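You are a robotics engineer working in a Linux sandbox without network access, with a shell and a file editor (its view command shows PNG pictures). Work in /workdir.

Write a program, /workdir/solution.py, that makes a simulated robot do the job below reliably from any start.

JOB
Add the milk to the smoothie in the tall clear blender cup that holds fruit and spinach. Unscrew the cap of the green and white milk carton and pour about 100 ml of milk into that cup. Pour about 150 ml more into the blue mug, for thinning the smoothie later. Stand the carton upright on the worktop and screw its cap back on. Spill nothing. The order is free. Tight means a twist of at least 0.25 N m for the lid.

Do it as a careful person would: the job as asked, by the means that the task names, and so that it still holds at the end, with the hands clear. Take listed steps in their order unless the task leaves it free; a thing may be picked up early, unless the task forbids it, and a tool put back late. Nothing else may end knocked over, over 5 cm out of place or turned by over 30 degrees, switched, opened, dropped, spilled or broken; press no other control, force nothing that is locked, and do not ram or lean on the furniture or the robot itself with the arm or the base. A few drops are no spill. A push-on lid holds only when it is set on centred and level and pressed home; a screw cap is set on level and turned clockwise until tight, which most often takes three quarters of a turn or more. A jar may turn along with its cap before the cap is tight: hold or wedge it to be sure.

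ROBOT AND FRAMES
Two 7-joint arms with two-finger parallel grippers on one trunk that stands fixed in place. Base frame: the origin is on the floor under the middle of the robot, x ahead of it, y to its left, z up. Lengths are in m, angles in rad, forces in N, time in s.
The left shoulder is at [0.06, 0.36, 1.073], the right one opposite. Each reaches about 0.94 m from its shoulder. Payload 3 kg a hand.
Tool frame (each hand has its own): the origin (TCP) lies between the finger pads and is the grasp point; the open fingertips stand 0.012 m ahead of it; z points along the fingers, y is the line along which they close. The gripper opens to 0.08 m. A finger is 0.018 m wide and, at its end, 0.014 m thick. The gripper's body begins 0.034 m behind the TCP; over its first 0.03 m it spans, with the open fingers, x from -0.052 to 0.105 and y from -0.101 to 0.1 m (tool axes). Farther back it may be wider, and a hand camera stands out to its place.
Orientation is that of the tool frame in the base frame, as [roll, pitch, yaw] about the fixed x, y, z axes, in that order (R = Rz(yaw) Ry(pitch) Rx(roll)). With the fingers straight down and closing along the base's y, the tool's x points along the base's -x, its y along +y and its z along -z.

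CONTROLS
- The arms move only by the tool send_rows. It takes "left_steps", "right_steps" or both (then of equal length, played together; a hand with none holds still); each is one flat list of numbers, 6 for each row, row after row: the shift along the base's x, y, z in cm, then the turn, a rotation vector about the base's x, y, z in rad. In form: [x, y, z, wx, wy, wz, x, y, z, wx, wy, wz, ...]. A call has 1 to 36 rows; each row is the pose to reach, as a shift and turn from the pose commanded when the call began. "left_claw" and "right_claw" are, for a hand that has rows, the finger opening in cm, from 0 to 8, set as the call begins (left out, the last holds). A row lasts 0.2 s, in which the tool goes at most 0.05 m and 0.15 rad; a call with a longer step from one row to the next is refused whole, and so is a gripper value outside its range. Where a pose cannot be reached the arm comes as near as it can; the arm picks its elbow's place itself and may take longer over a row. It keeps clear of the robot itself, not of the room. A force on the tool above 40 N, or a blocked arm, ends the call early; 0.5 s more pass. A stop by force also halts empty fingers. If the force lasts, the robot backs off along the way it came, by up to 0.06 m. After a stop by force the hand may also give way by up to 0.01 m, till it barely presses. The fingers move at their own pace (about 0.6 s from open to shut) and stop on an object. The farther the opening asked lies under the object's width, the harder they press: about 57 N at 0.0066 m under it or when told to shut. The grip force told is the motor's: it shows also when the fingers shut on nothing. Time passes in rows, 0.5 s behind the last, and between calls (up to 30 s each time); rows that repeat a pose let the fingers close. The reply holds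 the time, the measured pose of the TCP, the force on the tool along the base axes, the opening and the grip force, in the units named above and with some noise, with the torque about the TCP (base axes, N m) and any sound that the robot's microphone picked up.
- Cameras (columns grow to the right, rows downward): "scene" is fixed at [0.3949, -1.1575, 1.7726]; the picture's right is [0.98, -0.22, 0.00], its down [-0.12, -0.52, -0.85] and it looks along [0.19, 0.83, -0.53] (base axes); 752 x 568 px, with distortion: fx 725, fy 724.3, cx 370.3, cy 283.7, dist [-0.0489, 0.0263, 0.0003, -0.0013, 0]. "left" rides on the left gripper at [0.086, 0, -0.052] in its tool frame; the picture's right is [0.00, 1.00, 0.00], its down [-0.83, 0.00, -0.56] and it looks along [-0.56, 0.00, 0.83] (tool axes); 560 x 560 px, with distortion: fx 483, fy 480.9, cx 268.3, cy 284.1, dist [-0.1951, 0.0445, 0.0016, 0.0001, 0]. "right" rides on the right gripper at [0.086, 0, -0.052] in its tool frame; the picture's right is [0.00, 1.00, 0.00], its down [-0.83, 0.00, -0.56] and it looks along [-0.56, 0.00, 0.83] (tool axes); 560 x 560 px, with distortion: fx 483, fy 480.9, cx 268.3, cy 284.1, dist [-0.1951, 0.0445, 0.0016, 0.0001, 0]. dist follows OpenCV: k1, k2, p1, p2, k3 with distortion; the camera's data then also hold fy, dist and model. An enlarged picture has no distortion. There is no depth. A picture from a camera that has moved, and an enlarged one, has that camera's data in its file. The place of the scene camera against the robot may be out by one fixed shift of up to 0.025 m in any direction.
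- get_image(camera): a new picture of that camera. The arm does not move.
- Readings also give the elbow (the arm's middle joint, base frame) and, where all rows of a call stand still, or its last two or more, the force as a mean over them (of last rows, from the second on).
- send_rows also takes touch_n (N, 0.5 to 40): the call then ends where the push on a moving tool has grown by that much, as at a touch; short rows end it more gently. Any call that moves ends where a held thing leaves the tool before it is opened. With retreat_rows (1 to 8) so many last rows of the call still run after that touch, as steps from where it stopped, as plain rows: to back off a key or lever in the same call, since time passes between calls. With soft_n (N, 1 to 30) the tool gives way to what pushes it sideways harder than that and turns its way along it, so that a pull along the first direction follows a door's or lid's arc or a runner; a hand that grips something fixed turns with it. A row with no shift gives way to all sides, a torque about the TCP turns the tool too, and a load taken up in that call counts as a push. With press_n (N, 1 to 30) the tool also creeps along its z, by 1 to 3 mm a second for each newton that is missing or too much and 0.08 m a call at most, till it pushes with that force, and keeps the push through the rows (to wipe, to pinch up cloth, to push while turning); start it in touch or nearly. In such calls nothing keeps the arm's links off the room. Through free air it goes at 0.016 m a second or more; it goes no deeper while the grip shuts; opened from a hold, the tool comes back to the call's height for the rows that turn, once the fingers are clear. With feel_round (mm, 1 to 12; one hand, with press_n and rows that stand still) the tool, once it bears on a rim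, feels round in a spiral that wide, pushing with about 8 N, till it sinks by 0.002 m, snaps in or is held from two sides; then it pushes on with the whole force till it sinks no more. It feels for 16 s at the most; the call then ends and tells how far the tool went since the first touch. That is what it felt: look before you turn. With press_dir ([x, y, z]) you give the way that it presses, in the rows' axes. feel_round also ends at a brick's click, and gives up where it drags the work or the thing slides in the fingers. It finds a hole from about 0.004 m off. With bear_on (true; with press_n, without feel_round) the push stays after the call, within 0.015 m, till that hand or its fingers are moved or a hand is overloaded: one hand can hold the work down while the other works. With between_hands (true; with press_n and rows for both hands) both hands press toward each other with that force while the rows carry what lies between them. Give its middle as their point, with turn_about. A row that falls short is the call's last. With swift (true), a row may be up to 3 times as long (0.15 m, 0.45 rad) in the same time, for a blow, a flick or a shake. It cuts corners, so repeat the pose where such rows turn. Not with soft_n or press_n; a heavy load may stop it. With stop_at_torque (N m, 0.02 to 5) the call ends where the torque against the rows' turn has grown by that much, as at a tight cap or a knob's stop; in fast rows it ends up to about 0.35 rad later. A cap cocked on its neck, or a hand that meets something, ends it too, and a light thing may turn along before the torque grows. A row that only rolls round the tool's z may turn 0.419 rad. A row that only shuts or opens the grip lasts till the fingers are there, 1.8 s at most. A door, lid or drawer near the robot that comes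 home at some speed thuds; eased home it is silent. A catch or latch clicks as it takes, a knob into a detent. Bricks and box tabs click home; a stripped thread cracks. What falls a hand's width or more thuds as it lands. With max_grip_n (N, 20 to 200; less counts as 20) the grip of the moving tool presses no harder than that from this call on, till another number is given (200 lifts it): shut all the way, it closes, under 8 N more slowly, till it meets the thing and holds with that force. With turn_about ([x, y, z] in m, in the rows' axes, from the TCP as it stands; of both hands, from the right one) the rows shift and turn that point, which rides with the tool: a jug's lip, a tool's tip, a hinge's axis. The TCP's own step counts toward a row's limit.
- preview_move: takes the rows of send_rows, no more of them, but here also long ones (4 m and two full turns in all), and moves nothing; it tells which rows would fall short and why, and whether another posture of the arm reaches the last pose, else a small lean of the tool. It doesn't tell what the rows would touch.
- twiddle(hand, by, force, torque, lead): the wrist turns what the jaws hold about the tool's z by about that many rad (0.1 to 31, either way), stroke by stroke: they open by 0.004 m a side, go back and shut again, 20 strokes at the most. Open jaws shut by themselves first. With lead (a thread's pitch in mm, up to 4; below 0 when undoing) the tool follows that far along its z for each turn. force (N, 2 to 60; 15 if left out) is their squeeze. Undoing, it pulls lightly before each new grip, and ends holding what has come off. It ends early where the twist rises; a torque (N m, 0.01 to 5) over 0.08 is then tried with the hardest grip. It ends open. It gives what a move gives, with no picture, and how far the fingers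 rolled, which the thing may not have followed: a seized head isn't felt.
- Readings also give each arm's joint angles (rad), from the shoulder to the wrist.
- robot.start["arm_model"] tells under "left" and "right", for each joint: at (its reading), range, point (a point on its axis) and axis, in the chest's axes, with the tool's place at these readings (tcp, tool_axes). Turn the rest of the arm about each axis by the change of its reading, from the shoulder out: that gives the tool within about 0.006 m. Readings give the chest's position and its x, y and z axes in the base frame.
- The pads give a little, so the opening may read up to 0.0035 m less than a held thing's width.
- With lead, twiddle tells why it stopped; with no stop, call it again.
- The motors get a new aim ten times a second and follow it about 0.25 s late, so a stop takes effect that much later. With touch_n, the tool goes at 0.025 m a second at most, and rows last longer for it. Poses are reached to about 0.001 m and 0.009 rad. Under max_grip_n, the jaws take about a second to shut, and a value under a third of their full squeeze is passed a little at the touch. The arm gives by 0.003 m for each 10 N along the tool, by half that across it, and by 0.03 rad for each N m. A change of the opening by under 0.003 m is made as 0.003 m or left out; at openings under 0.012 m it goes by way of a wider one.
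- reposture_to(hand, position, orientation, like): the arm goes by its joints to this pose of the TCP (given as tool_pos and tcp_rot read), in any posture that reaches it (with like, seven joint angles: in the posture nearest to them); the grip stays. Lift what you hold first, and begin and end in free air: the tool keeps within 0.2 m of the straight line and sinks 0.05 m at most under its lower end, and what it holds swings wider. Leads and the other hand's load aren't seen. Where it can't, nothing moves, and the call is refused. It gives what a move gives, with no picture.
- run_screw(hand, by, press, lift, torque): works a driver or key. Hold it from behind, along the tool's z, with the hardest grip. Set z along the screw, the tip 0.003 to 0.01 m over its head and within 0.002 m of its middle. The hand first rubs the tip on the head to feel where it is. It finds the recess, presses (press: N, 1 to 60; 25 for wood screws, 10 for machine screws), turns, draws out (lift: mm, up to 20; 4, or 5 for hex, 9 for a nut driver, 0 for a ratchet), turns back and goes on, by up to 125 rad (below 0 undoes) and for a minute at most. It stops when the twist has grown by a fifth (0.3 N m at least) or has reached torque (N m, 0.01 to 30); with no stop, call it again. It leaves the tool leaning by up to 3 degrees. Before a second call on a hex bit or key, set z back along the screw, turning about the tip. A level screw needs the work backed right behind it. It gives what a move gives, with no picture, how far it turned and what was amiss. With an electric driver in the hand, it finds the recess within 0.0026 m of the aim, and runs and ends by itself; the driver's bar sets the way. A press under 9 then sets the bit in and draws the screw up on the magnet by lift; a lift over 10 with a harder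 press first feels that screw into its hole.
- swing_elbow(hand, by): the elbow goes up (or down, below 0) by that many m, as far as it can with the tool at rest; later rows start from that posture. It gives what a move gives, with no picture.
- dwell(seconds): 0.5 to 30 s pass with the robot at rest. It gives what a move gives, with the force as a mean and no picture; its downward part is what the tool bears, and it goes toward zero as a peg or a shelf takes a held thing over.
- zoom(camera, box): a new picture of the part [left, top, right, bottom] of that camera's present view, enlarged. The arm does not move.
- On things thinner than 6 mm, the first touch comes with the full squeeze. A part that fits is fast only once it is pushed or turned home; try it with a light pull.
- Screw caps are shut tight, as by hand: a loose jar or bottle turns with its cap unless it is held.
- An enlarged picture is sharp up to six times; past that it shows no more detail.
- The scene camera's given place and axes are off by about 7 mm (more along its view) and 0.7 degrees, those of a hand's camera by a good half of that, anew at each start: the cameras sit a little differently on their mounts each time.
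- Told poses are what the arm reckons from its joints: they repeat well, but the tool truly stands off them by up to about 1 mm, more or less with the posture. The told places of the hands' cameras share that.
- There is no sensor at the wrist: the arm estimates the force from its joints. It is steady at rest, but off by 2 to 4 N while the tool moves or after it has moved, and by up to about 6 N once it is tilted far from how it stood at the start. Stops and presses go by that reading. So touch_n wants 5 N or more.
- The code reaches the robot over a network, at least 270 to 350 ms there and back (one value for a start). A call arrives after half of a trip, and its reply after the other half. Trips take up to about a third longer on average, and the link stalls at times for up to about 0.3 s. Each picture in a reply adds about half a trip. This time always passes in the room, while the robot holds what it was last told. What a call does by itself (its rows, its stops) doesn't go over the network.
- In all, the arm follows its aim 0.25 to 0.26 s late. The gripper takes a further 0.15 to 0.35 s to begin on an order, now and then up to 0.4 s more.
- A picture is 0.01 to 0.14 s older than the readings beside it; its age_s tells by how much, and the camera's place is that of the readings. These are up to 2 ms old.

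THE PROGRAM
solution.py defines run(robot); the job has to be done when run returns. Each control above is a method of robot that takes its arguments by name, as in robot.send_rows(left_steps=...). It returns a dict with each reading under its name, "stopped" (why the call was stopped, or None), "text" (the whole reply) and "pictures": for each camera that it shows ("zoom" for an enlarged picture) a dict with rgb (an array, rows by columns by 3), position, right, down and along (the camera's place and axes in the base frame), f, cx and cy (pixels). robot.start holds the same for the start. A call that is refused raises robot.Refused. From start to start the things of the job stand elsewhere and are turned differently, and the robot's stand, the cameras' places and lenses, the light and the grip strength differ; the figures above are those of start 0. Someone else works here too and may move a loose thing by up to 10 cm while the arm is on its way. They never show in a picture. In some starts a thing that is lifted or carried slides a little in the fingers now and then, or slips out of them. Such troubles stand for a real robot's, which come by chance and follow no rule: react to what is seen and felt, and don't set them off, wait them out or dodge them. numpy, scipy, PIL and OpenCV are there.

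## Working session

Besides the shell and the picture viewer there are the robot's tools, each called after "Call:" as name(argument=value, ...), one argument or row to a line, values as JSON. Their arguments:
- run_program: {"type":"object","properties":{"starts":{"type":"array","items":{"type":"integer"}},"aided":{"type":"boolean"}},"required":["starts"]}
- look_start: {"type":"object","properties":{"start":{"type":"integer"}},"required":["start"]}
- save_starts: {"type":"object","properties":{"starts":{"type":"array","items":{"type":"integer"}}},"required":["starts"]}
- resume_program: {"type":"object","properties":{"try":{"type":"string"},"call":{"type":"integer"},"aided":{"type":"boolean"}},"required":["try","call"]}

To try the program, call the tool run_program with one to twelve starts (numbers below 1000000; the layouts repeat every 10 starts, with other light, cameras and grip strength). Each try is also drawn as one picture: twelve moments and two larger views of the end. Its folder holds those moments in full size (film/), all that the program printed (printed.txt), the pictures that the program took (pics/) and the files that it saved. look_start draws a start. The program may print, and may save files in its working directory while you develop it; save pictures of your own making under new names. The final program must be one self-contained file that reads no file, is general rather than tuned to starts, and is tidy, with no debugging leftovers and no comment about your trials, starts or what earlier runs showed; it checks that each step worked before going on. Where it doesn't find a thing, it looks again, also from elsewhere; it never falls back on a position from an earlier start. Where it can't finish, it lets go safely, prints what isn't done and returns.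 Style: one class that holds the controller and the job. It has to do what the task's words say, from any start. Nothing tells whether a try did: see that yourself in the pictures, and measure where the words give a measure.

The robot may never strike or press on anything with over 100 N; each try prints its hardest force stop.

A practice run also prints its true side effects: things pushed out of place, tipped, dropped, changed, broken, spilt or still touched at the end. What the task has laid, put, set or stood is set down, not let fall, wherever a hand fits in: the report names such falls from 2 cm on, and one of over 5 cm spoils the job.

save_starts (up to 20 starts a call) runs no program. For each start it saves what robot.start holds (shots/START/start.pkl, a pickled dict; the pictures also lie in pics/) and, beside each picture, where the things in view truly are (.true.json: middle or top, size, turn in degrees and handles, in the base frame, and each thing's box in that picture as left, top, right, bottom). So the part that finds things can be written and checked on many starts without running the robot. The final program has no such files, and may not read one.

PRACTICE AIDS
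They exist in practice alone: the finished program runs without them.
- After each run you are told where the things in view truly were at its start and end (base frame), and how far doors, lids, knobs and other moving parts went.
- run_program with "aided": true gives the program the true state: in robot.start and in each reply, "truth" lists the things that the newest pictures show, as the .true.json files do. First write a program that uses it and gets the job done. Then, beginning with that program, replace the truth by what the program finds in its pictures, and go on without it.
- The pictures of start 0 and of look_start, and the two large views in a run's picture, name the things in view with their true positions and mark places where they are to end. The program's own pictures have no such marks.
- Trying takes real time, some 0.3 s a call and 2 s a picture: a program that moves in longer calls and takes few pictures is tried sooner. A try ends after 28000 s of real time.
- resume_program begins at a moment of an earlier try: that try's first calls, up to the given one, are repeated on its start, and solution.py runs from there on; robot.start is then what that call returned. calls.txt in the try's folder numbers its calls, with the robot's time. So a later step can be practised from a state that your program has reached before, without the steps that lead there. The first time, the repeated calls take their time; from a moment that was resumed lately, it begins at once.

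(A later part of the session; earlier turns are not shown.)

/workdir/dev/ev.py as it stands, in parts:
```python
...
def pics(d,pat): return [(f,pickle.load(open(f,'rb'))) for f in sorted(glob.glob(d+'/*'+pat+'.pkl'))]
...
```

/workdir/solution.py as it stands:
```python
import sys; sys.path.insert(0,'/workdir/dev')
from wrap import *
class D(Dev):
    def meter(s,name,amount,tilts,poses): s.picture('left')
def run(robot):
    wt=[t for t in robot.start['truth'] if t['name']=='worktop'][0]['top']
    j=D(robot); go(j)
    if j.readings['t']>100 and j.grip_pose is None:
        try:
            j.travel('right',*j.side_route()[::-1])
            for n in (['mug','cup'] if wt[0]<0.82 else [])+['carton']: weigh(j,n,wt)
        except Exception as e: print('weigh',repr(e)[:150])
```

```bash
cd /workdir; sed -n 420,840p dev/job.py
```

```text
        """Goes through waypoints, easing in and out, at about `step` (m) or `swing` (rad) a row."""
        poses = [self.pose(hand), *waypoints]
        lengths = [max(np.linalg.norm(b[0] - a[0]) / step, np.linalg.norm(turn_between(a[1], b[1])) / swing, 1e-3)
                   for a, b in zip(poses, poses[1:])]
        marks = np.r_[0, np.cumsum(lengths)]
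        calls = int(marks[-1] / 28) + 1
        rows = int(np.ceil(1.25 * marks[-1] / calls))
        u = np.arange(1, rows + 1) / rows
        eased = 0.5 * u + 0.5 * u * u * (3 - 2 * u)
        return all(self.send(hand, between(poses, marks, (k + eased) * marks[-1] / calls), **options)
                   for k in range(calls))

    def travel(self, hand, *waypoints, **options):
        """Glides through free air and makes sure that the hand has arrived."""
        goal = waypoints[-1]
        for route in (waypoints, [goal]):
            if not self.glide(hand, *route, **options):
                raise RuntimeError(f"the {hand} hand was stopped on its way: {self.readings['stopped']}")
            p, axes = self.pose(hand)
            miss = np.linalg.norm(p - goal[0]) + 0.1 * np.linalg.norm(turn_between(axes, goal[1]))
            if miss < 0.004:
                return
        if miss > 0.012:
            raise RuntimeError(f"the {hand} hand does not reach its goal")

    def set_claw(self, hand, opening):
        self.send(hand, [self.pose(hand)], **{hand + "_claw": 100 * opening})

    def holds(self, hand, width):
        """Whether the fingers press on something of about this width."""
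        return abs(self.readings[hand + "_width"] - width + 0.002) < 0.005 and self.readings[hand + "_grip_force"] > 8

    def stretch(self, hand, pose):
        """The distance from the shoulder to the wrist that a pose asks for."""
        along = pose[1][:, 2]
        d = pose[0] - WRIST_BACK * along - self.shoulder[hand]
        return float(np.hypot(d @ along, np.linalg.norm(np.cross(d, along)) - WRIST_OUT))

    def heading(self, hand, xy):
        return float(np.arctan2(xy[1] - self.shoulder[hand][1], xy[0] - self.shoulder[hand][0]))

    def over(self, hand, point, standoff, yaw, lean_toward=None):
        """A pose that points down at a point, leaning outward no more than the arm's reach asks."""
        toward = self.heading(hand, point) if lean_toward is None else lean_toward
        for lean in np.radians(np.arange(0, 39, 3)):
            pose = backed((point, turn(unit(toward - QUARTER) * lean) @ pointing_down(yaw)), standoff)
            if self.stretch(hand, pose) <= REACH:
                break
        return pose

    def looking_at(self, hand, point, azimuth, elevation, distance):
        """The pose from which a hand's camera looks at a point, with the fingers above its line of sight."""
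        along = -np.cos(elevation) * unit(azimuth) - np.sin(elevation) * UP
        right = unit(azimuth - QUARTER)
        offset, mount = self.camera[hand]
        axes = Rotation.from_matrix(np.c_[right, np.cross(along, right), along] @ mount.T).as_matrix()
        return point - distance * along - axes @ offset, axes

    # ----------------------------------------------------------------------------------------- looking

    def picture(self, hand, corrected=True):
        pic = dict(self.call("get_image", camera=hand)["pictures"][hand], tool=self.pose(hand)[1])
        return remounted(pic, self.mount_error[hand]) if corrected else pic

    def enlargement(self, hand, pic, point, half):
        """A new, enlarged picture of what lies within `half` (m) of a point in the present view `pic`."""
        size = half * pic["f"] / np.linalg.norm(point - pic["position"])
        middle = np.clip(project(pic, point), size, np.array(pic["rgb"].shape[1::-1]) - 1 - size)
        box = [int(v) for v in np.r_[middle - size, middle + size]]
        zoom = self.call("zoom", camera=hand, box=box)["pictures"]["zoom"]
        return remounted(dict(zoom, tool=self.pose(hand)[1]), self.mount_error[hand])

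    def go_to_lookout(self, hand, number=0):
        y, yaw = LOOKOUTS[hand][number]
        p, axes = self.pose(hand)
        lookout = np.array([0.39, y, TABLE + 0.53]), turn(unit(yaw - QUARTER) * 0.1) @ pointing_down(yaw)
        self.travel(hand, (at(p, max(p[2], NECK_TOP + 0.05)), axes), lookout, step=0.039, swing=0.118)

    def scan(self, hand, names):
        """Notes the places of those of the things that a hand's camera sees from a lookout; returns the others."""
        pic, missing = self.picture(hand), []
        centre = (0.72, pic["position"][1] + 0.5 * pic["along"][1])
        self.edge = self.edge or find_edge(pic)
        for name in names:
            if name == "carton":
                score, xy, yaw = square_top(pic, centre, 0.36)
                xy, self.carton_yaw = (xy, yaw) if score > 0.35 else (None, self.carton_yaw)
            else:
                xy = spot_vessel(pic, name, centre, 0.39, 0.006)
            if xy is None:
                missing.append(name)
                continue
            self.place[name] = xy
            if name == "mug":
                self.handle = handle_heading(pic, xy)
        return missing

    def search(self, names, hands):
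        """Looks for things from one lookout after another."""
        for number in range(3):
            for hand in hands:
                self.go_to_lookout(hand, number)
                names = self.scan(hand, names)
                if number:
                    self.go_to_lookout(hand)
                if not names:
                    return
        raise RuntimeError("not found: the " + " and the ".join(names))

    def glance(self, hand):
        """Measures the carton anew from where a hand is; returns how far off it stood, or infinity if unseen."""
        found = find_carton(self.picture(hand), self.place["carton"])
        if found is None:
            return np.inf
        moved = gap(found[0], self.place["carton"])
        self.place["carton"], self.carton_yaw = found[:2]
        return moved

    def sight_carton(self, hand):
        """Measures the carton, and the camera's error on its mount, in three views; ends right over the cap."""
        aside = QUARTER if hand == "right" else -QUARTER
        for _ in range(3):
            yaw, views = self.heading(hand, self.place["carton"]), []
            for extra, standoff in ((aside, 0.1), (0.0, 0.1), (0.0, 0.048)):
                yaw = nearest_face(self.carton_yaw, yaw)
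                collar = at(self.place["carton"], COLLAR_Z)
                self.travel(hand, self.over(hand, collar, standoff, yaw + extra), swing=0.118)
                pic = self.picture(hand, corrected=False)
                found = find_carton(pic, collar)
                if found is None:
                    return False
                self.place["carton"], self.carton_yaw = found[:2]
                if gap(found[0], collar) > 0.025:
                    break
                views.append((pic, found[2]))
            else:
                error, xy, misfit = fit_mount(views)
                if misfit < 0.0005 and np.linalg.norm(error[:3]) < 0.014:
                    self.mount_error[hand], self.place["carton"] = error, xy
                    return True
        return False

    # ---------------------------------------------------------------------------------------- planning

    def obstacles(self):
        mug = self.place["mug"]
        return [(mug, MUG_R, MUG_RIM), (mug + 0.058 * unit(self.handle)[:2], 0.02, MUG_RIM - 0.008),
                (self.place["cup"], CUP_R, CUP_RIM)]

    def carton_points(self, xy, yaw):
        side = (-CARTON_HALF, CARTON_HALF)
        return placed((at(xy, 0), turn(UP * yaw)), lattice([(side, side, (TABLE, CARTON_TOP))], 0.01))

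    def side_pose(self, xy, yaw, standoff=0.0):
        return backed((at(xy, SIDE_GRIP), pointing_level(yaw)), 0.005 + standoff)

    def choose_spot(self, yaws):
        """Picks a free place on the worktop where the right hand can hold the carton and the left turn its cap."""
        front = min(xy[0] for xy in self.place.values()) - 0.04
        front = front if self.edge is None else min(self.edge, front)
        obstacles, choices = self.obstacles(), []
        for x in np.arange(front + 0.045, self.place["cup"][0] - 0.16, 0.01):
            for y in np.arange(-0.24, 0.2, 0.01):
                room = min(gap((x, y), xy) - radius for xy, radius, _ in obstacles) - np.sqrt(2) * CARTON_HALF
                stretch = max(self.stretch(hand, (at((x, y), z), pointing_down(0)))
                              for hand, z in (("left", CAP_GRIP + 0.012), ("right", TOP_GRIP)))
                cost = (gap((x, y), (0.57, 0.0)) + 2 * max(0, 0.06 - room) + 1.5 * max(0, front + 0.07 - x)
                        + 3 * max(0, stretch - 0.67))
                if room > 0.01 and stretch < REACH + 0.008:
                    choices += [(cost + 0.5 * abs(yaw - QUARTER), x, y, yaw) for yaw in yaws]
        for _, x, y, yaw in sorted(choices):
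            way_in = [self.side_pose((x, y), yaw, standoff) for standoff in np.linspace(0, 0.2, 6)]
            if all(lift_needed(placed(pose, self.hand_points), obstacles, 0.012) == 0 for pose in way_in):
                self.spot, self.spot_yaw = np.array([x, y]), yaw
                return
        raise RuntimeError("there is no free place for the carton within both hands' reach")

    def pour_path(self, name, yaw):
        """The right hand's way from the standing carton to the vessel, and its poses by tilt over the vessel."""
        tilts, poses = np.radians(np.arange(48, 106, 3.0)), []
        for tilt in tilts:
            aside = np.interp(np.degrees(tilt), [63, 78], [0.021, 0.002])
            lip = at(self.place[name], RIM[name] + 0.03) - 0.012 * unit(yaw - QUARTER) - aside * unit(yaw)
            axes = pointing_level(yaw, tilt)
            poses.append((lip - axes @ self.lip, axes))
        poses = raised_clear(poses, self.load, self.obstacles(), slope=1.5)
        way = between([shifted(self.grip_pose, 0.02 * UP), poses[0]], [0, 1], np.linspace(0, 1, 16))
        return raised_clear(way, self.load, self.obstacles()), tilts, poses

    def choose_pour(self, name):
        """Picks the direction in which the fingers point while pouring, and a watching pose clear of that pour."""
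        def pour_cost(yaw):
            way, _, poses = self.pour_path(name, yaw)
            stretch = max(self.stretch("right", pose) for pose in way + poses)
            return 0.02 * abs(yaw - 1.45) + poses[11][0][2] + 5 * max(0, stretch - REACH + 0.01)

        yaw = min(np.radians(np.arange(55, 111, 9.0)), key=pour_cost)
        way, _, poses = self.pour_path(name, yaw)
        swept = cKDTree(np.concatenate([placed(pose, self.load) for pose in way[::2] + poses[::3]]))
        aim, elevation, distance, best = (TABLE + 0.09, 0.33, 0.3, 0.35) if name == "cup" else (TABLE + 0.06, 1.0, 0.38, 0)

        def view(azimuth):
            return self.looking_at("left", at(self.place[name], aim), azimuth, elevation, distance)

        def view_cost(azimuth):
            points = placed(view(azimuth), self.hand_points)
            room = swept.query(points, distance_upper_bound=0.04)[0].min()
            sight = at(self.place[name], TABLE + 0.01) + np.linspace(0.15, 1, 18)[:, None] * (
                view(azimuth)[0] - at(self.place[name], TABLE + 0.01))
            hidden = name == "cup" and lift_needed(sight, self.obstacles()[:2], 0.025) > 0.01
            return (0.02 * abs(azimuth - yaw - best) + 3 * max(0, 0.04 - room) + 0.03 * hidden
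                    + 5 * max(0, self.stretch("left", view(azimuth)) - REACH + 0.01)
                    + max(0, points[:, 1].max() - self.shoulder["left"][1] - 0.22))

        return yaw, view(min(np.radians(np.arange(15, 136, 10.0)), key=view_cost))

    # -------------------------------------------------------------------------------------- the carton

    def lower_carton(self, standing):
        """Lowers the held carton from over the pose `standing` till the worktop bears it; returns how early."""
        self.glide("right", shifted(standing, -0.003 * UP), step=0.0022, touch_n=9)
        return self.pose("right")[0][2] - standing[0][2]

    def carry_by_top(self):
        """Takes the carton by its top and stands it on the work spot; tells whether it arrived."""
        if not self.sight_carton("right"):
            return False
        xy, looking = self.place["carton"], self.pose("right")[1][:, 1]
        yaw = nearest_face(self.carton_yaw, np.arctan2(looking[1], looking[0]) - QUARTER)
        grasp = self.over("right", at(xy, TOP_GRIP), 0, yaw, lean_toward=yaw)
        self.travel("right", backed(grasp, 0.055))
        arrived = self.glide("right", grasp, step=0.005, touch_n=9)
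        if arrived:
            self.set_claw("right", 0)
            arrived = self.holds("right", 2 * CARTON_HALF)
        if arrived:
            self.scan("left", ["mug", "cup"])
            self.choose_spot(np.radians([90, 70, 50]))
            grasp = self.pose("right")
            swing = turn(UP * (nearest_face(self.spot_yaw, self.heading("right", self.spot)) - yaw))
            goal = at(self.spot, 0) + swing @ (grasp[0] - at(xy, 0)), swing @ grasp[1]
            load = (self.carton_points(xy, yaw) - grasp[0]) @ grasp[1]
            way = between([shifted(grasp, 0.016 * UP), shifted(goal, 0.016 * UP)], [0, 1], np.linspace(0, 1, 20))
            way = raised_clear(way, load, self.obstacles())
            self.travel("right", way[0], step=0.008)
            arrived = self.holds("right", 2 * CARTON_HALF)
        if arrived:
            self.travel("right", *way, shifted(goal, 0.016 * UP), step=0.025, swing=0.09)
            arrived = self.holds("right", 2 * CARTON_HALF)
        if arrived:
            self.lower_carton(goal)
            self.place["carton"], self.carton_yaw = self.spot, self.spot_yaw
        self.set_claw("right", 0.08)
        self.travel("right", backed(self.pose("right"), 0.07))
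        return arrived

    def side_route(self):
        """The right hand's way from over the work spot to beside it."""
        turning = at(self.spot, TABLE + 0.3) - 0.22 * unit(self.spot_yaw), pointing_down(self.spot_yaw)
        return [turning, shifted(self.side_pose(self.spot, self.spot_yaw, 0.135), 0.035 * UP),
                self.side_pose(self.spot, self.spot_yaw, 0.085)]

    def on_spot(self):
        askew = abs(nearest_face(self.carton_yaw, self.spot_yaw) - self.spot_yaw)
        return gap(self.place["carton"], self.spot) < 0.02 and askew < 0.2

    def close_from_side(self):
        """Closes the right hand on the carton while the left camera watches; tells whether it holds."""
        xy, yaw = self.place["carton"], nearest_face(self.carton_yaw, self.spot_yaw)
        self.travel("right", self.side_pose(xy, yaw, 0.055), step=0.015)
        if self.glance("left") > 0.003 or not self.glide("right", self.side_pose(xy, yaw), step=0.005, touch_n=9):
            return False
        self.set_claw("right", 0)
        if not self.holds("right", 2 * CARTON_HALF) or self.glance("left") > 0.008:
            return False
        self.note_grip()
        return True

    def note_grip(self):
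        """Notes how the standing carton sits in the right hand."""
        self.grip_pose = p, axes = self.pose("right")
        xy = self.place["carton"]
        self.load = np.r_[self.hand_points, (self.carton_points(xy, self.carton_yaw) - p) @ axes]
        self.lip = (at(xy, NECK_TOP) - p) @ axes - [0, NECK_R, 0]
        self.spine = UP @ axes

    def release_from_side(self):
        self.set_claw("right", 0.08)
        self.travel("right", backed(self.pose("right"), 0.085), step=0.015)
        self.grip_pose = None

    def take_carton(self):
        """Brings the carton to the work spot and holds it there from the side."""
        for attempt in range(4):
            if attempt:
                self.go_to_lookout("left")
                self.search(["carton"], ("right", "left"))
            if not self.carry_by_top():
                continue
            self.travel("right", *self.side_route(), swing=0.118)
            for _ in range(2):
                if not (self.sight_carton("left") and self.on_spot()):
                    break
                if self.close_from_side():
                    return
                self.set_claw("right", 0.08)
                self.travel("right", self.side_route()[-1], step=0.015)
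            self.go_to_lookout("left")
            self.travel("right", *self.side_route()[::-1], swing=0.118)
        raise RuntimeError("the carton could not be taken")

    # ----------------------------------------------------------------------------------------- the cap

    def roll_wrist(self, angle):
        """Rolls the left hand about its own axis till its last joint reads `angle`."""
        p, axes = self.pose("left")
        rolls = np.linspace(0, self.readings["left_joint angles"][6] - angle, 5)[1:]
        self.travel("left", *[(p, axes @ turn(UP * roll)) for roll in rolls], swing=0.118)

    def unscrew(self):
        wrist = self.readings["left_joint angles"][6]
        grip = at(self.place["carton"], CAP_GRIP), pointing_down(self.spot_yaw - QUARTER)
        self.travel("left", backed(grip, 0.022), left_claw=4.5)
        if not self.glide("left", grip, step=0.005, touch_n=9):
            raise RuntimeError("the fingers do not get round the cap")
        for _ in range(3):
            self.call("twiddle", hand="left", by=-9, force=40, torque=1.5, lead=-3)
            if self.holds("left", 2 * CAP_R):
                self.cap_axes = self.pose("left")[1]
                self.travel("left", backed(self.pose("left"), 0.04), step=0.008)
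                self.roll_wrist(wrist)
                return
        raise RuntimeError("the cap does not come off")

    def screw_on(self):
        wrist = self.readings["left_joint angles"][6]
        yaw = self.spot_yaw - QUARTER
        self.travel("left", self.over("left", at(self.place["carton"], COLLAR_Z) - 0.022 * unit(yaw), 0.075, yaw))
        if self.glance("left") > 0.03:
            raise RuntimeError("the carton's neck is not where it was stood")
        seat = at(self.place["carton"], CAP_GRIP + 0.013), pointing_down(yaw)
        self.travel("left", backed(seat, 0.02), seat, step=0.008)
        self.send("left", [self.pose("left")] * 6, press_n=6)
        self.call("twiddle", hand="left", by=12, force=40, torque=0.45, lead=3)
        self.cap_axes = None
        self.travel("left", backed(self.pose("left"), 0.035), step=0.01)
        self.roll_wrist(wrist)
        self.glance("left")

    # ----------------------------------------------------------------------------------------- pouring

    def move_watcher(self, pose):
        """Takes the left hand to a pose by a way that passes over everything on the worktop."""
        def lifted(p, axes):
            rise = max(0.0, NECK_TOP + 0.055 - p[2])
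            return p + rise * (UP - 0.6 * unit(self.heading("left", p))), axes

        self.travel("left", lifted(*self.pose("left")), lifted(*pose), pose)

    def measure_vessel(self, name):
        """Measures a vessel from where the left hand is; returns how far off it stood, or infinity if unseen."""
        pic = self.picture("left")
        rough = spot_vessel(pic, name, self.place[name], 0.14, 0.004)
        if rough is None:
            return np.inf
        zoom = self.enlargement("left", pic, at(rough, RIM[name] - 0.02), 0.08)
        rim = find_rim(zoom, name, rough)
        xy = rough if rim is None else rim
        moved, self.place[name] = gap(xy, self.place[name]), xy
        if name == "mug":
            self.handle = handle_heading(pic, xy)
        return moved

    def watch(self, name):
        """Finds a vessel and takes the left camera to where it sees the milk rise; returns the pour's direction."""
        for _ in range(4):
            if name == "cup":
                xy = self.place["cup"]
                self.move_watcher(self.looking_at("left", at(xy, CUP_RIM - 0.02), self.heading("left", xy) + np.pi, 0.72, 0.35))
                moved = self.measure_vessel("cup")
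            if name == "mug" or moved < np.inf:
                yaw, view = self.choose_pour(name)
                self.move_watcher(view)
                moved = self.measure_vessel("mug") if name == "mug" else self.cup_drift()
            if moved < 0.015:
                return yaw
            if moved == np.inf:
                self.search([name], ("left",))
        raise RuntimeError(f"the {name} does not stay in view")

    def cup_drift(self):
        rough = spot_vessel(self.picture("left"), "cup", self.place["cup"], 0.14, 0.004)
        return np.inf if rough is None else 0.5 * gap(rough, self.place["cup"])

    def serve(self, name, amount):
        yaw = self.watch(name)
        way, tilts, poses = self.pour_path(name, yaw)
        self.travel("right", way[0], step=0.008)
        self.travel("right", *way, poses[0], step=0.02, swing=0.06)
        self.meter(name, amount, tilts, poses)
        self.travel("right", poses[0], *way[::-1], step=0.02, swing=0.06)
        self.travel("right", shifted(self.grip_pose, 0.016 * UP), step=0.01)
        self.lower_carton(self.grip_pose)

    def meter(self, name, amount, tilts, poses):
        pass

    def run(self):
        self.search(["carton", "mug", "cup"], ("left", "right"))
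        self.take_carton()
        self.unscrew()
        self.serve("cup", 100)
        self.serve("mug", 150)
        self.screw_on()
        self.release_from_side()
        self.go_to_lookout("left")


def run(robot):
    MilkJob(robot).run()
```

```bash
cd /workdir; cat dev/wrap.py; cat dev/ev.py; cat dev/slides.py; cat dev/show.py; cat mont.py
```

```text
import sys,pickle,time,traceback,numpy as np,warnings
warnings.filterwarnings('ignore')
import job
from job import *
np.set_printoptions(precision=4,suppress=True,linewidth=200)
class Dev(job.MilkJob):
    n=0; k=0; truth={}
    def log(s,*a):
        print(*a,file=open('log.txt','a'))
    def call(s,control,**a):
        t0=time.time(); r=super().call(control,**a); s.n+=1; fr=[f.name for f in traceback.extract_stack()[:-1] if f.filename.endswith(('job.py','wrap.py','solution.py')) and f.name not in('call','send','glide','run','picture','enlargement')]
        s.truth=dict(s.truth,**{t['name']:t for t in r.get('truth',[])})
        T={t['name']:t for t in r.get('truth',[])}
        tr=' '.join('%s%s y%s t%s'%(n[:4],T[n]['centre'],T[n]['yaw'],T[n]['tilt']) for n in('milk carton','lid','mug','tall blender cup') if n in T)
        ex={x:b for x,b in r.items() if not x.startswith(('left_','right_','chest','head')) and x not in('text','t','truth','pictures') and b not in(None,'')}
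        h='left' if any('left' in str(x) for x in list(a)+[a.get('hand'),a.get('camera')]) else 'right'; R=s.readings
        st='' if control in('get_image','zoom') else '%s %s F%s T%s w%s g%s q%s'%(R[h+'_tool_pos'],R[h+'_tcp_rot'],R[h+'_force'],R[h+'_wrist_torque'],R[h+'_width'],R[h+'_grip_force'],np.round(R[h+'_joint angles'],2).tolist())
        s.log(s.n,'t',R['t'],'(%.0f)'%(time.time()-t0),'/'.join(fr[-3:]),control,h,st,ex or '','|',tr)
        s.where='_'.join(fr[-2:]); s.T=T
        return r
    def keep(s,pic,kind):
        pickle.dump(dict(pic,truth=s.T,place=dict(s.place),t=s.readings['t']),open('%03d_%s_%s.pkl'%(s.n,s.where,kind),'wb')); return pic
    def picture(s,hand,corrected=True): return s.keep(super().picture(hand,corrected),hand)
    def enlargement(s,*a): return s.keep(super().enlargement(*a),'zoom')
    def note(s,tag):
        s.log('   ##',tag,{k:np.round(v,4).tolist() for k,v in s.place.items()},'yaw',s.carton_yaw and round(np.degrees(s.carton_yaw),1),'handle',s.handle and round(np.degrees(s.handle)),'edge',s.edge,'spot',s.spot,s.spot_yaw,'mount',{h:np.round(1e3*m,1).tolist() for h,m in s.mount_error.items()})
def noted(name):
    def f(s,*a,**k):
        r=getattr(super(Dev,s),name)(*a,**k); s.note('%s%s -> %s'%(name,[x for x in a if isinstance(x,(str,list))],r if not isinstance(r,tuple) else r[0])); return r
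    setattr(Dev,name,f)
for n in('scan','sight_carton','glance','choose_spot','measure_vessel','cup_drift','lower_carton','choose_pour'):
    if hasattr(job.MilkJob,n): noted(n)
def go(j):
    t0=time.time()
    try: j.run(); print('ended t',j.readings['t'],'wall %.0f'%(time.time()-t0))
    except Exception as e: j.log(traceback.format_exc()); print('FAILED t',j.readings['t'],repr(e)[:200])
def weigh(j,name,wt):
    """dev only: put a thing on the kitchen scale with the left hand and photograph the display"""
    S=np.array([wt[0]-0.015-0.025,wt[1]+0.525+0.02]); xy=j.place[name]; h='left'
    yaw=0.0 if name=='carton' else j.heading(h,xy); yawS=j.heading(h,S)
    side=0 if name=='carton' else (1 if name=='cup' else (-1 if np.sin(j.handle-yaw)>0 else 1))
    z={'carton':TOP_GRIP,'mug':MUG_RIM-0.011,'cup':CUP_RIM-0.008}[name]; r={'carton':0,'mug':0.037,'cup':0.0385}[name]
    def P(xy,yaw,dz,lean): return at(xy,z+dz)+side*r*unit(yaw+QUARTER),turn(unit(yaw-QUARTER)*lean)@pointing_down(yaw)
    for lean in np.radians(np.arange(0,46,3)):
        if max(j.stretch(h,P(xy,yaw,0.02,lean)),j.stretch(h,P(S,yawS,0.04,lean)))<0.69: break
    a,b=P(xy,yaw,0,lean),P(S,yawS,0.018,lean); op=0.08 if name=='carton' else 0.03
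    def hi(p,dz): return shifted(p,dz*UP-0.5*dz*unit(j.heading(h,p[0])))
    def carry(a,b):
        j.travel(h,backed(a,0.045),left_claw=op*100); j.glide(h,a,step=0.008); j.set_claw(h,0)
        up=0.13 if name=='carton' else 0.045
        j.glide(h,shifted(a,0.02*UP),hi(a,up),hi(b,up),shifted(b,0.02*UP),step=0.025); j.glide(h,shifted(b,-0.002*UP),step=0.003,touch_n=12)
        j.set_claw(h,op); j.glide(h,backed(j.pose(h),0.05))
    j.move_watcher(backed(a,0.12)); carry(a,b)
    D=np.array([wt[0]-0.015,wt[1]+0.525-0.085,0.918])
    j.move_watcher(j.looking_at(h,D,np.pi+0.25,0.9,0.42)); pic=j.picture(h)
    zm=j.enlargement(h,pic,D,0.06); cv2.imwrite('scale_%s.png'%name,zm['rgb'][...,::-1])
    if name!='carton': j.move_watcher(backed(b,0.12)); carry(b,a)
    j.go_to_lookout(h)
import pickle,glob,re,numpy as np,warnings,job
from job import *
warnings.filterwarnings('ignore')
np.set_printoptions(precision=1,suppress=True,linewidth=220)
def pics(d,pat): return [(f,pickle.load(open(f,'rb'))) for f in sorted(glob.glob(d+'/*'+pat+'.pkl'))]
def true(c,n):
    t=c['truth'].get({'cup':'tall blender cup','carton':'milk carton'}.get(n,n))
    if t is None: return None
    return np.array(t['centre'][:2])-(0.019*unit(np.radians(t['yaw']))[:2] if n=='mug' else 0)
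import re,sys,numpy as np,glob,warnings
warnings.filterwarnings('ignore')
from scipy.spatial.transform import Rotation as Rot
def parse(d):
    out=[]
    for l in open(d+'/log.txt'):
        m=re.match(r'(\d+) t ([\d.]+) \(\d+\) (\S*) (\w+) (\w+) (\[.*?\]) (\[.*?\]) F(\[.*?\]) T(\[.*?\]) w(\S+) g(\S+)',l)
        if not m: continue
        T={a:(np.array(eval(b)),float(c),float(e)) for a,b,c,e in re.findall(r'(milk|lid|mug|tall)(\[.*?\]) y(\S+) t(\S+)',l.split('|')[-1])}
        out.append(dict(n=int(m[1]),t=float(m[2]),where=m[3],ctl=m[4],h=m[5],p=np.array(eval(m[6])),R=Rot.from_euler('xyz',eval(m[7])).as_matrix(),w=float(m[10]),g=float(m[11]),T=T,l=l))
    return out
if __name__=='__main__':
  for d in sorted(glob.glob('../runs/%s*'%sys.argv[1])):
    s=''; prev={}; last={}
    for c in parse(d):
        for k in('mug','tall'):
            if k in c['T']:
                if k in last and np.linalg.norm(last[k]-c['T'][k][0])>0.003: s+='\n   %d t%.0f %s MOVED %s %s'%(c['n'],c['t'],c['where'].split('/')[0],k,np.round(1e3*(c['T'][k][0]-last[k])))
                last[k]=c['T'][k][0]
        k='milk' if c['w']>0.05 else 'lid'
        if c['g']>10 and k in c['T']:
            rel=(c['T'][k][0]-c['p'])@c['R']*1e3; up=np.degrees(np.arccos(np.clip(abs(c['R'][2]).max() if 0 else 1,-1,1)))
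            if c['h'] in prev and np.linalg.norm(rel-prev[c['h']])>2.5: s+='\n   %d t%.0f %s %s %s slid %s tilt %s w%s'%(c['n'],c['t'],c['where'].split('/')[0],c['h'],k,np.round(rel-prev[c['h']]),c['T'][k][2],c['w'])
            prev[c['h']]=rel
        else: prev.pop(c['h'],None)
        if 'milk' in c['T']:
            if 'milk' in last and not any(h in prev for h in prev if h=='right') and c['g']<10 and np.linalg.norm(last['milk']-c['T']['milk'][0])>0.008: s+='\n   %d t%.0f %s carton moved %s'%(c['n'],c['t'],c['where'].split('/')[0],np.round(1e3*(c['T']['milk'][0]-last['milk'])))
            last['milk']=c['T']['milk'][0]
        if c['ctl']=='twiddle': s+='\n   %d tw z%.4f %s lid %s'%(c['n'],c['p'][2],re.sub(r"['{}]|fingers |the |stopped: ",'',c['l'].split(' q[')[1].split(']',1)[1].split('|')[0])[:70].replace("'",''),c['T'].get('lid'))
    print(d[-8:],s.replace('array',''))
import sys,re,numpy as np
from slides import parse
d='../runs/'+sys.argv[1]; a,b=int(sys.argv[2]),int(sys.argv[3]); hand=sys.argv[4] if len(sys.argv)>4 else None
for c in parse(d):
    if a<=c['n']<=b and hand in(None,c['h']):
        q=c['l'].split(' q')[1].split(']')[0]+']'; ex=c['l'].split(' q')[1].split(']',1)[1].split('|')[0]
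        ex=re.sub(r'"\w+ joints allow.*?\]','',ex); ex=re.sub(r"[{}']|out of reach, approached as far as the arm can|\(1 is at the shoulder\)",'',ex).strip()[:110]
        print(c['n'],c['where'].replace('/travel','').replace('/<genexpr>','')[:22],c['h'][0],np.round(c['p'],3).tolist(),q.replace(' ',''),ex)
import sys
from PIL import Image
def mont(files,out,cols=None,size=None):
    ims=[Image.open(f).convert('RGB') for f in files]
    if size: ims=[i.resize((int(i.width*size/i.height),size),Image.LANCZOS) for i in ims]
    cols=cols or len(ims); w=max(i.width for i in ims); h=max(i.height for i in ims)
    W=Image.new('RGB',(w*cols,h*((len(ims)+cols-1)//cols)))
    for j,i in enumerate(ims): W.paste(i,((j%cols)*w,(j//cols)*h))
    W.save(out)
if __name__=='__main__':
    mont(sys.argv[4:],sys.argv[1],int(sys.argv[2]),int(sys.argv[3]) or None)
```

```bash
cd /workdir/runs; ls 007_start30 | tr '\n' ' '; echo; ls 005_start9 | tr '\n' ' '; ls 005_start9/pics | tr '\n' ' '; echo; ls 004_start9 | tr '\n' ' '; ls 004_start9/pics | tr '\n' ' '; nproc; free -g
```

```text
002_f_scan_left.pkl 004_f_scan_right.pkl 006_f_sight_carton_right.pkl 008_f_sight_carton_right.pkl 010_f_sight_carton_right.pkl 014_f_scan_left.pkl 024_f_sight_carton_left.pkl 026_f_sight_carton_left.pkl 028_f_sight_carton_left.pkl 030_f_glance_left.pkl 033_f_glance_left.pkl 040_f_measure_vessel_left.pkl 041_f_measure_vessel_zoom.pkl 043_f_cup_drift_left.pkl 046_serve_meter_left.pkl 051_f_measure_vessel_left.pkl 052_f_measure_vessel_zoom.pkl 055_serve_meter_left.pkl 060_f_glance_left.pkl 066_f_glance_left.pkl 081_weigh_left.pkl 082_weigh_zoom.pkl calls.txt film film.png log.txt pics printed.txt scale_carton.png solution.py 
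calls.txt film film.png pics printed.txt solution.py timing.txt 032_left.json 032_left.png 033_zoom.json 033_zoom.png 039_left.json 039_left.png 041_left.json 041_left.png 044_zoom.json 044_zoom.png 046_left.json 046_left.png 049_zoom.json 049_zoom.png 051_left.json 051_left.png 053_zoom.json 053_zoom.png 056_left.json 056_left.png 059_left.json 059_left.png 060_zoom.json 060_zoom.png 067_left.json 067_left.png 069_left.json 069_left.png 071_left.json 071_left.png 074_left.json 074_left.png 
calls.txt film film.png pics printed.txt solution.py 032_left.json 032_left.png 039_left.json 039_left.png 040_scene.json 040_scene.png 042_left.json 042_left.png 045_left.json 045_left.png 047_left.json 047_left.png 050_left.json 050_left.png 052_left.json 052_left.png 055_left.json 055_left.png 057_left.json 057_left.png 060_left.json 060_left.png 062_left.json 062_left.png 065_left.json 065_left.png 067_left.json 067_left.png 069_left.json 069_left.png 072_left.json 072_left.png 074_left.json 074_left.png 075_scene.json 075_scene.png 077_left.json 077_left.png 079_left.json 079_left.png 082_left.json 082_left.png 084_left.json 084_left.png 086_left.json 086_left.png 089_left.json 089_left.png 091_left.json 091_left.png 2
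               total        used        free      shared  buff/cache   available
Mem:               3           0           3           0           0           3
Swap:              0           0           0
```

```bash
cd /workdir/dev; cat > v1.py <<'E'
from ev import *
from PIL import Image
import sys
def sheet(ims,cols,out,size=400):
    ims=[Image.fromarray(i).resize((size,int(size*i.shape[0]/i.shape[1])),Image.LANCZOS) for i in ims]
    h=max(i.height for i in ims)
    W=Image.new('RGB',(size*cols,h*((len(ims)+cols-1)//cols)))
    for j,i in enumerate(ims): W.paste(i,((j%cols)*size,(j//cols)*h))
    W.save(out)
if __name__=='__main__':
    a=[];b=[]
    for s in range(30,40):
        P=pics('../runs/007_start%d'%s,'serve_meter_left')
        a.append(P[0][1]['rgb']); b.append(P[1][1]['rgb'])
    sheet(a,5,'/tmp/cup.png',390); sheet(b,5,'/tmp/mug.png',390)
E
python3 v1.py
```

```text
(no output)
```

View /tmp/cup.png

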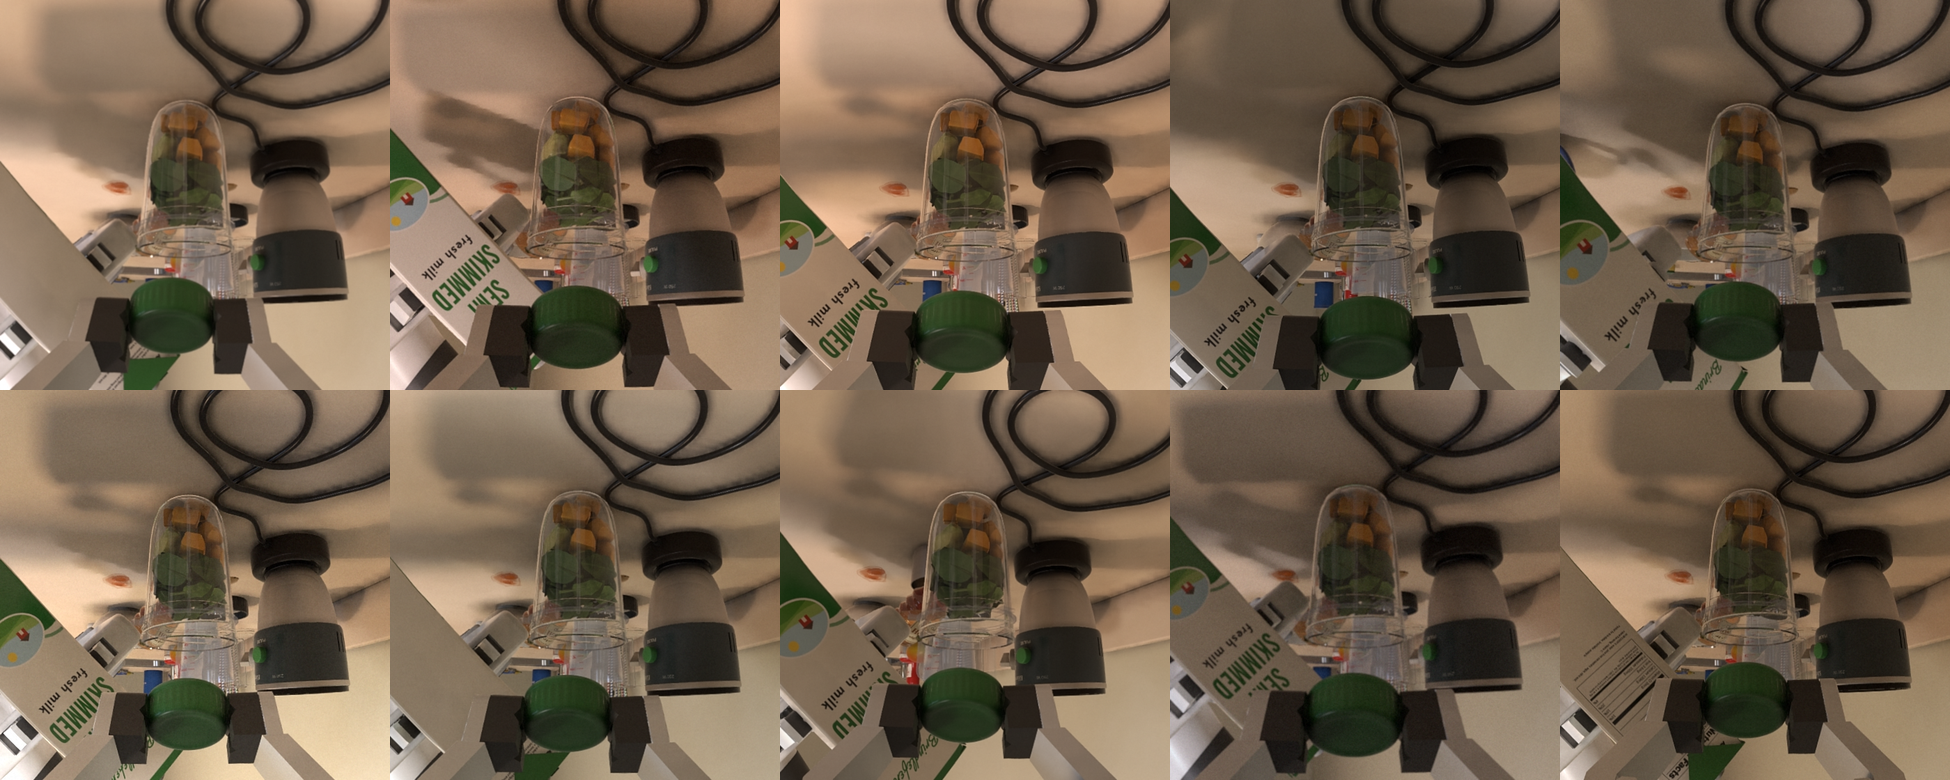

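View /tmp/mug.png

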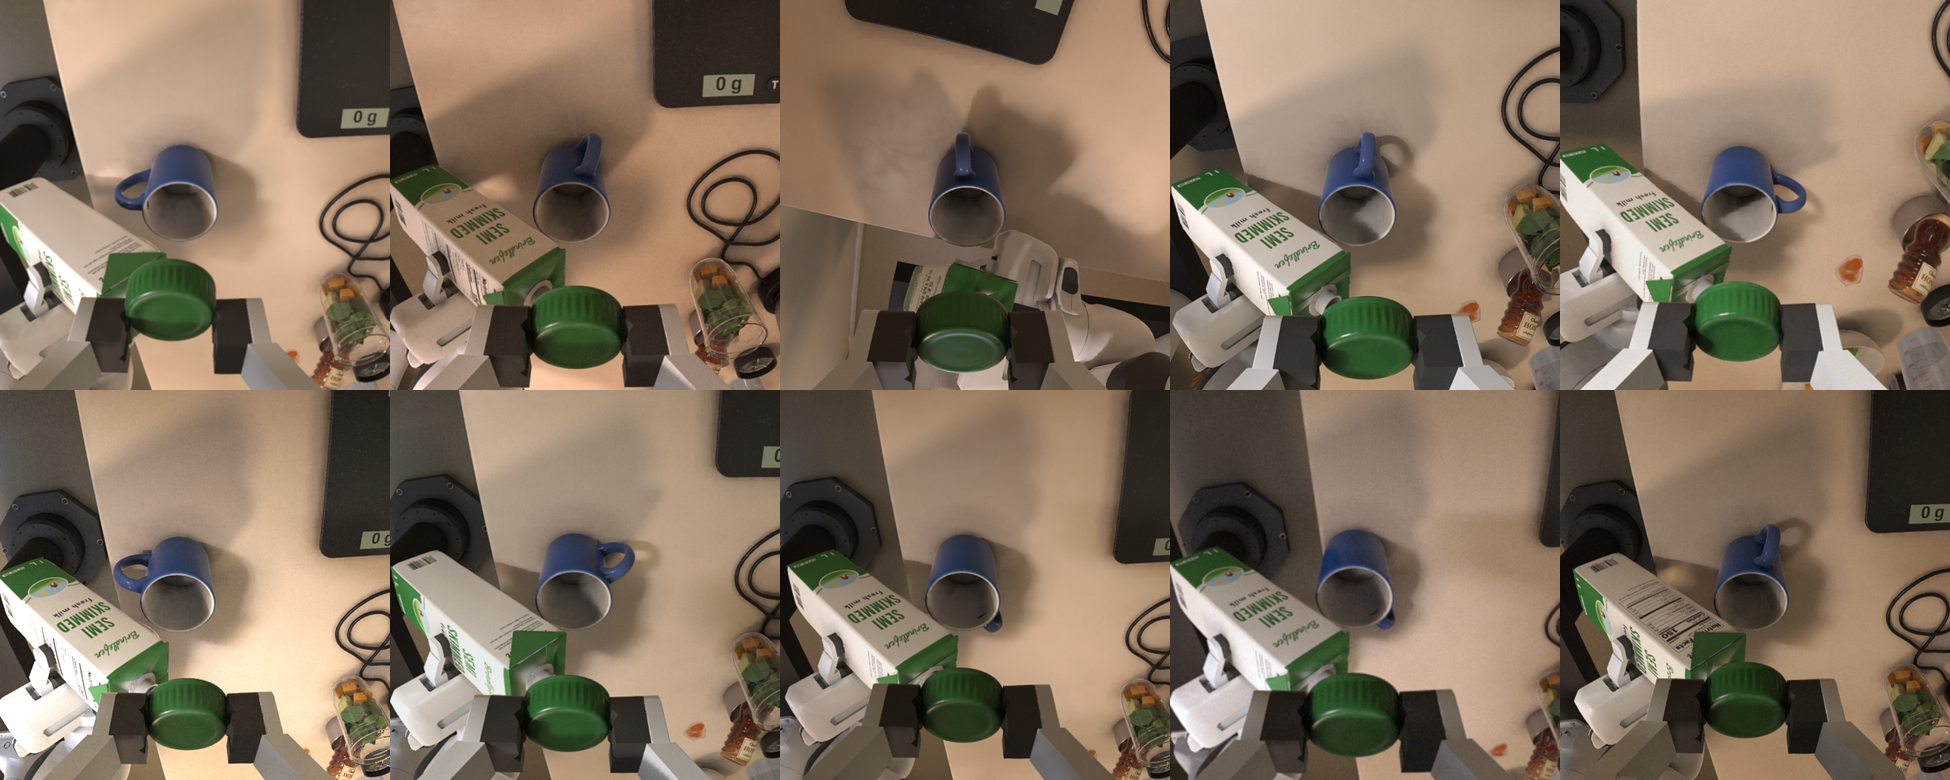

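```bash
cd /workdir/runs; python3 ../mont.py /tmp/a.png 5 390 005_start9/pics/*zoom.png; python3 ../mont.py /tmp/b.png 6 330 004_start9/pics/0[4-9]*_left.png; cat 005_start9/solution.py | tail -50; cat 005_start9/printed.txt | cut -c1-200 | tail -50
```

```text
import sys; sys.path.insert(0,'/workdir/dev')
from base import *
def run(robot):
    b=B(robot); M=np.array([0.856,0.048,1.038])
    pl,Rl=b.pose('left'); ql=b.q('left'); b.move('left',pl+[0,0,.1])
    p,R=lookat(np.array([0.856-0.10,0.048+0.22,1.06]),[0.856,0.048,0.985],[0,0,1]); print(p,R)
    b.move('left',p+[0,0.03,.1],R); b.move('left',p,R); b.st('left'); im=b.img('left'); Z=lambda: b.zoom(('left',im),[0.856,0.048,0.955],130)
    Z()
    pr,Rr=b.pose('right'); b.move('right',pr+[0,0,.09],v=0.015)
    y=np.radians(80); d=np.array([np.sin(y),-np.cos(y),0])
    def pp(deg):
        th=np.radians(deg); k=max(0,76-deg)
        return pourpose(y,th,M+d*(-0.012-k*0.0022)+[0,0,0.042+k*0.0019])
    b.move('right',*pp(0.1),v=0.02); b.st('right')
    b.path('right',[pp(a) for a in np.linspace(2,78,30)]); b.st('right'); b.img('left')
    for a in (81,84,86):
        b.path('right',[pp(x) for x in np.linspace(a-2,a,3)]); b.st('right',a); b.img('left')
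        r=b.call('dwell',seconds=2); Z()
    r=b.call('dwell',seconds=2); b.img('left')
    b.path('right',[pp(x) for x in np.linspace(a-4,0.1,25)]); b.st('right'); b.img('left'); Z()
    b.move('right',pr+[0,0,.09],Rr); b.move('right',pr,Rr,v=0.015); b.st('right')
    b.move('left',p+[0,0.03,.1],R); b.move('left',pl+[0,0,.05],Rl); b.img('left'); b.st('left')
    b.move('left',pl+[0,0,.005],Rl,v=0.01); b.img('left'); b.st('left')
    r=b.call('send_rows',left_steps=[0]*30,press_n=6); b.st('left'); b.img('left'); print(b.truth('lid'))
    r=b.call('twiddle',hand='left',by=12,force=40,torque=0.45,lead=3); print(r['text']); b.img('left'); print(b.truth('lid'))
[0.7972 0.1773 1.073 ] [[-0.3234  0.9104  0.2582]
 [ 0.7114  0.4138 -0.568 ]
 [-0.6239  0.     -0.7815]]
 t 76.5 left [0.7969, 0.1768, 1.072] [3.137, 0.672, 1.997] F [0.6, 0.3, 2.3] T [-0.02, 0.18, -0.09] w 0.0258 52.1 q [-0.089, 0.511, 0.305, 1.524, 0.565, 0.812, -1.323]
 t 83.3 right [0.6686, 0.0763, 1.116] [-2.611, 1.571, -1.219] F [-0.4, -0.6, -6.6] T [0.02, 0.01, -0.12] w 0.0664 54.6 q [0.335, 0.415, 0.134, 1.773, 1.932, 1.038, -2.304]
 t 90.1 right [0.7371, 0.0634, 1.0675] [1.565, 0.21, 2.969] F [-0.8, 1.0, -8.4] T [0.35, -0.12, -0.41] w 0.0664 53.8 q [0.244, 0.66, 0.183, 1.524, 1.836, 1.059, -0.918]
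81 t 92.1 right [0.7368, 0.0637, 1.0736] [1.569, 0.157, 2.962] F [-0.4, -0.1, -8.7] T [0.28, 0.02, -0.23] w 0.0664 53.9 q [0.244, 0.646, 0.188, 1.529, 1.836, 1.045, -0.857]
84 t 97.4 right [0.7357, 0.0641, 1.0789] [1.569, 0.105, 2.97] F [-0.2, -0.8, -8.7] T [0.21, 0.01, -0.05] w 0.0664 53.7 q [0.241, 0.641, 0.19, 1.525, 1.826, 1.049, -0.794]
86 t 102.6 right [0.7373, 0.0636, 1.0833] [1.571, 0.073, 2.963] F [0.5, -1.0, -6.8] T [0.35, -0.1, -0.34] w 0.0664 54.2 q [0.241, 0.635, 0.192, 1.524, 1.826, 1.038, -0.757]
 t 115.6 right [0.668, 0.0757, 1.1158] [1.796, 1.557, -3.093] F [0.7, 0.0, -6.0] T [0.22, 0.19, -0.2] w 0.0664 53.9 q [0.33, 0.414, 0.141, 1.777, 1.93, 1.033, -2.29]
 t 121.8 right [0.6204, -0.0538, 1.0257] [1.094, 1.571, 2.658] F [0.5, 0.0, -3.6] T [0.09, 0.21, -0.09] w 0.0664 53.8 q [0.141, 0.405, 0.058, 2.03, 1.712, 1.422, -2.445]
 t 131.5 left [0.6208, -0.052, 1.1976] [-3.138, 0.009, -2.101] F [0.7, 1.7, 0.4] T [-0.23, 0.18, -0.18] w 0.0258 52.4 q [0.592, 0.51, 0.068, 1.028, -0.042, 1.602, 1.691]
 t 134.2 left [0.6207, -0.0511, 1.1514] [-3.14, 0.009, -2.093] F [1.3, -0.1, 0.4] T [-0.1, 0.21, 0.0] w 0.0258 51.9 q [0.588, 0.469, 0.066, 1.21, -0.04, 1.463, 1.702]
 t 136.6 left [0.6204, -0.0513, 1.1428] [3.14, 0.009, -2.093] F [0.9, 0.4, 3.1] T [0.04, 0.43, -0.13] w 0.0258 51.8 q [0.588, 0.469, 0.066, 1.232, -0.04, 1.445, 1.702]
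{'name': 'lid', 'centre': [0.621, -0.05, 1.134], 'size': [0.027, 0.027, 0.011], 'yaw': 138.0, 'tilt': 0, 'foot_top_z': [1.129, 1.14]}
STOP twiddle the twist at the wrist rose to the torque asked for
EXTRA twiddle 154.8 {'fingers rolled': 4.451, 'strokes': 3}
t: 154.8
left_tool_pos: [0.6206, -0.0503, 1.1404]
left_tcp_rot: [-3.133, -0.009, 0.326]
left_force: [1.8, 0.5, 0.3]
left_mean force: [1.8, 0.53, 0.18]
left_wrist_torque: [-0.13, 0.35, -0.2]
left_width: 0.0412
left_grip_force: 0.1
left_joint angles: [0.237, 0.522, 0.565, 1.237, -0.283, 1.461, -2.042]
left_elbow: [0.2609, 0.266, 1.3119]
right_tool_pos: [0.6203, -0.054, 1.0258]
right_tcp_rot: [2.377, 1.57, -2.342]
right_force: [-0.5, 1.1, -6.5]
right_mean force: [-0.59, 0.87, -6.09]
right_wrist_torque: [0.21, -0.09, -0.29]
right_width: 0.0664
right_grip_force: 53.7
right_joint angles: [0.141, 0.403, 0.059, 2.032, 1.712, 1.424, -2.449]
right_elbow: [0.2571, -0.3269, 1.331]
chest position: [0.0, -0.0001, 1.0731]
chest axes: [[1.0, 0.0, -0.0001], [0.0, 1.0, 0.0], [0.0001, 0.0, 1.0]]
fingers rolled: 4.451
strokes: 3
stopped: the twist at the wrist rose to the torque asked for
{'name': 'lid', 'centre': [0.621, -0.049, 1.131], 'size': [0.027, 0.027, 0.011], 'yaw': -131.0, 'tilt': 0, 'foot_top_z': [1.126, 1.137]}
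```

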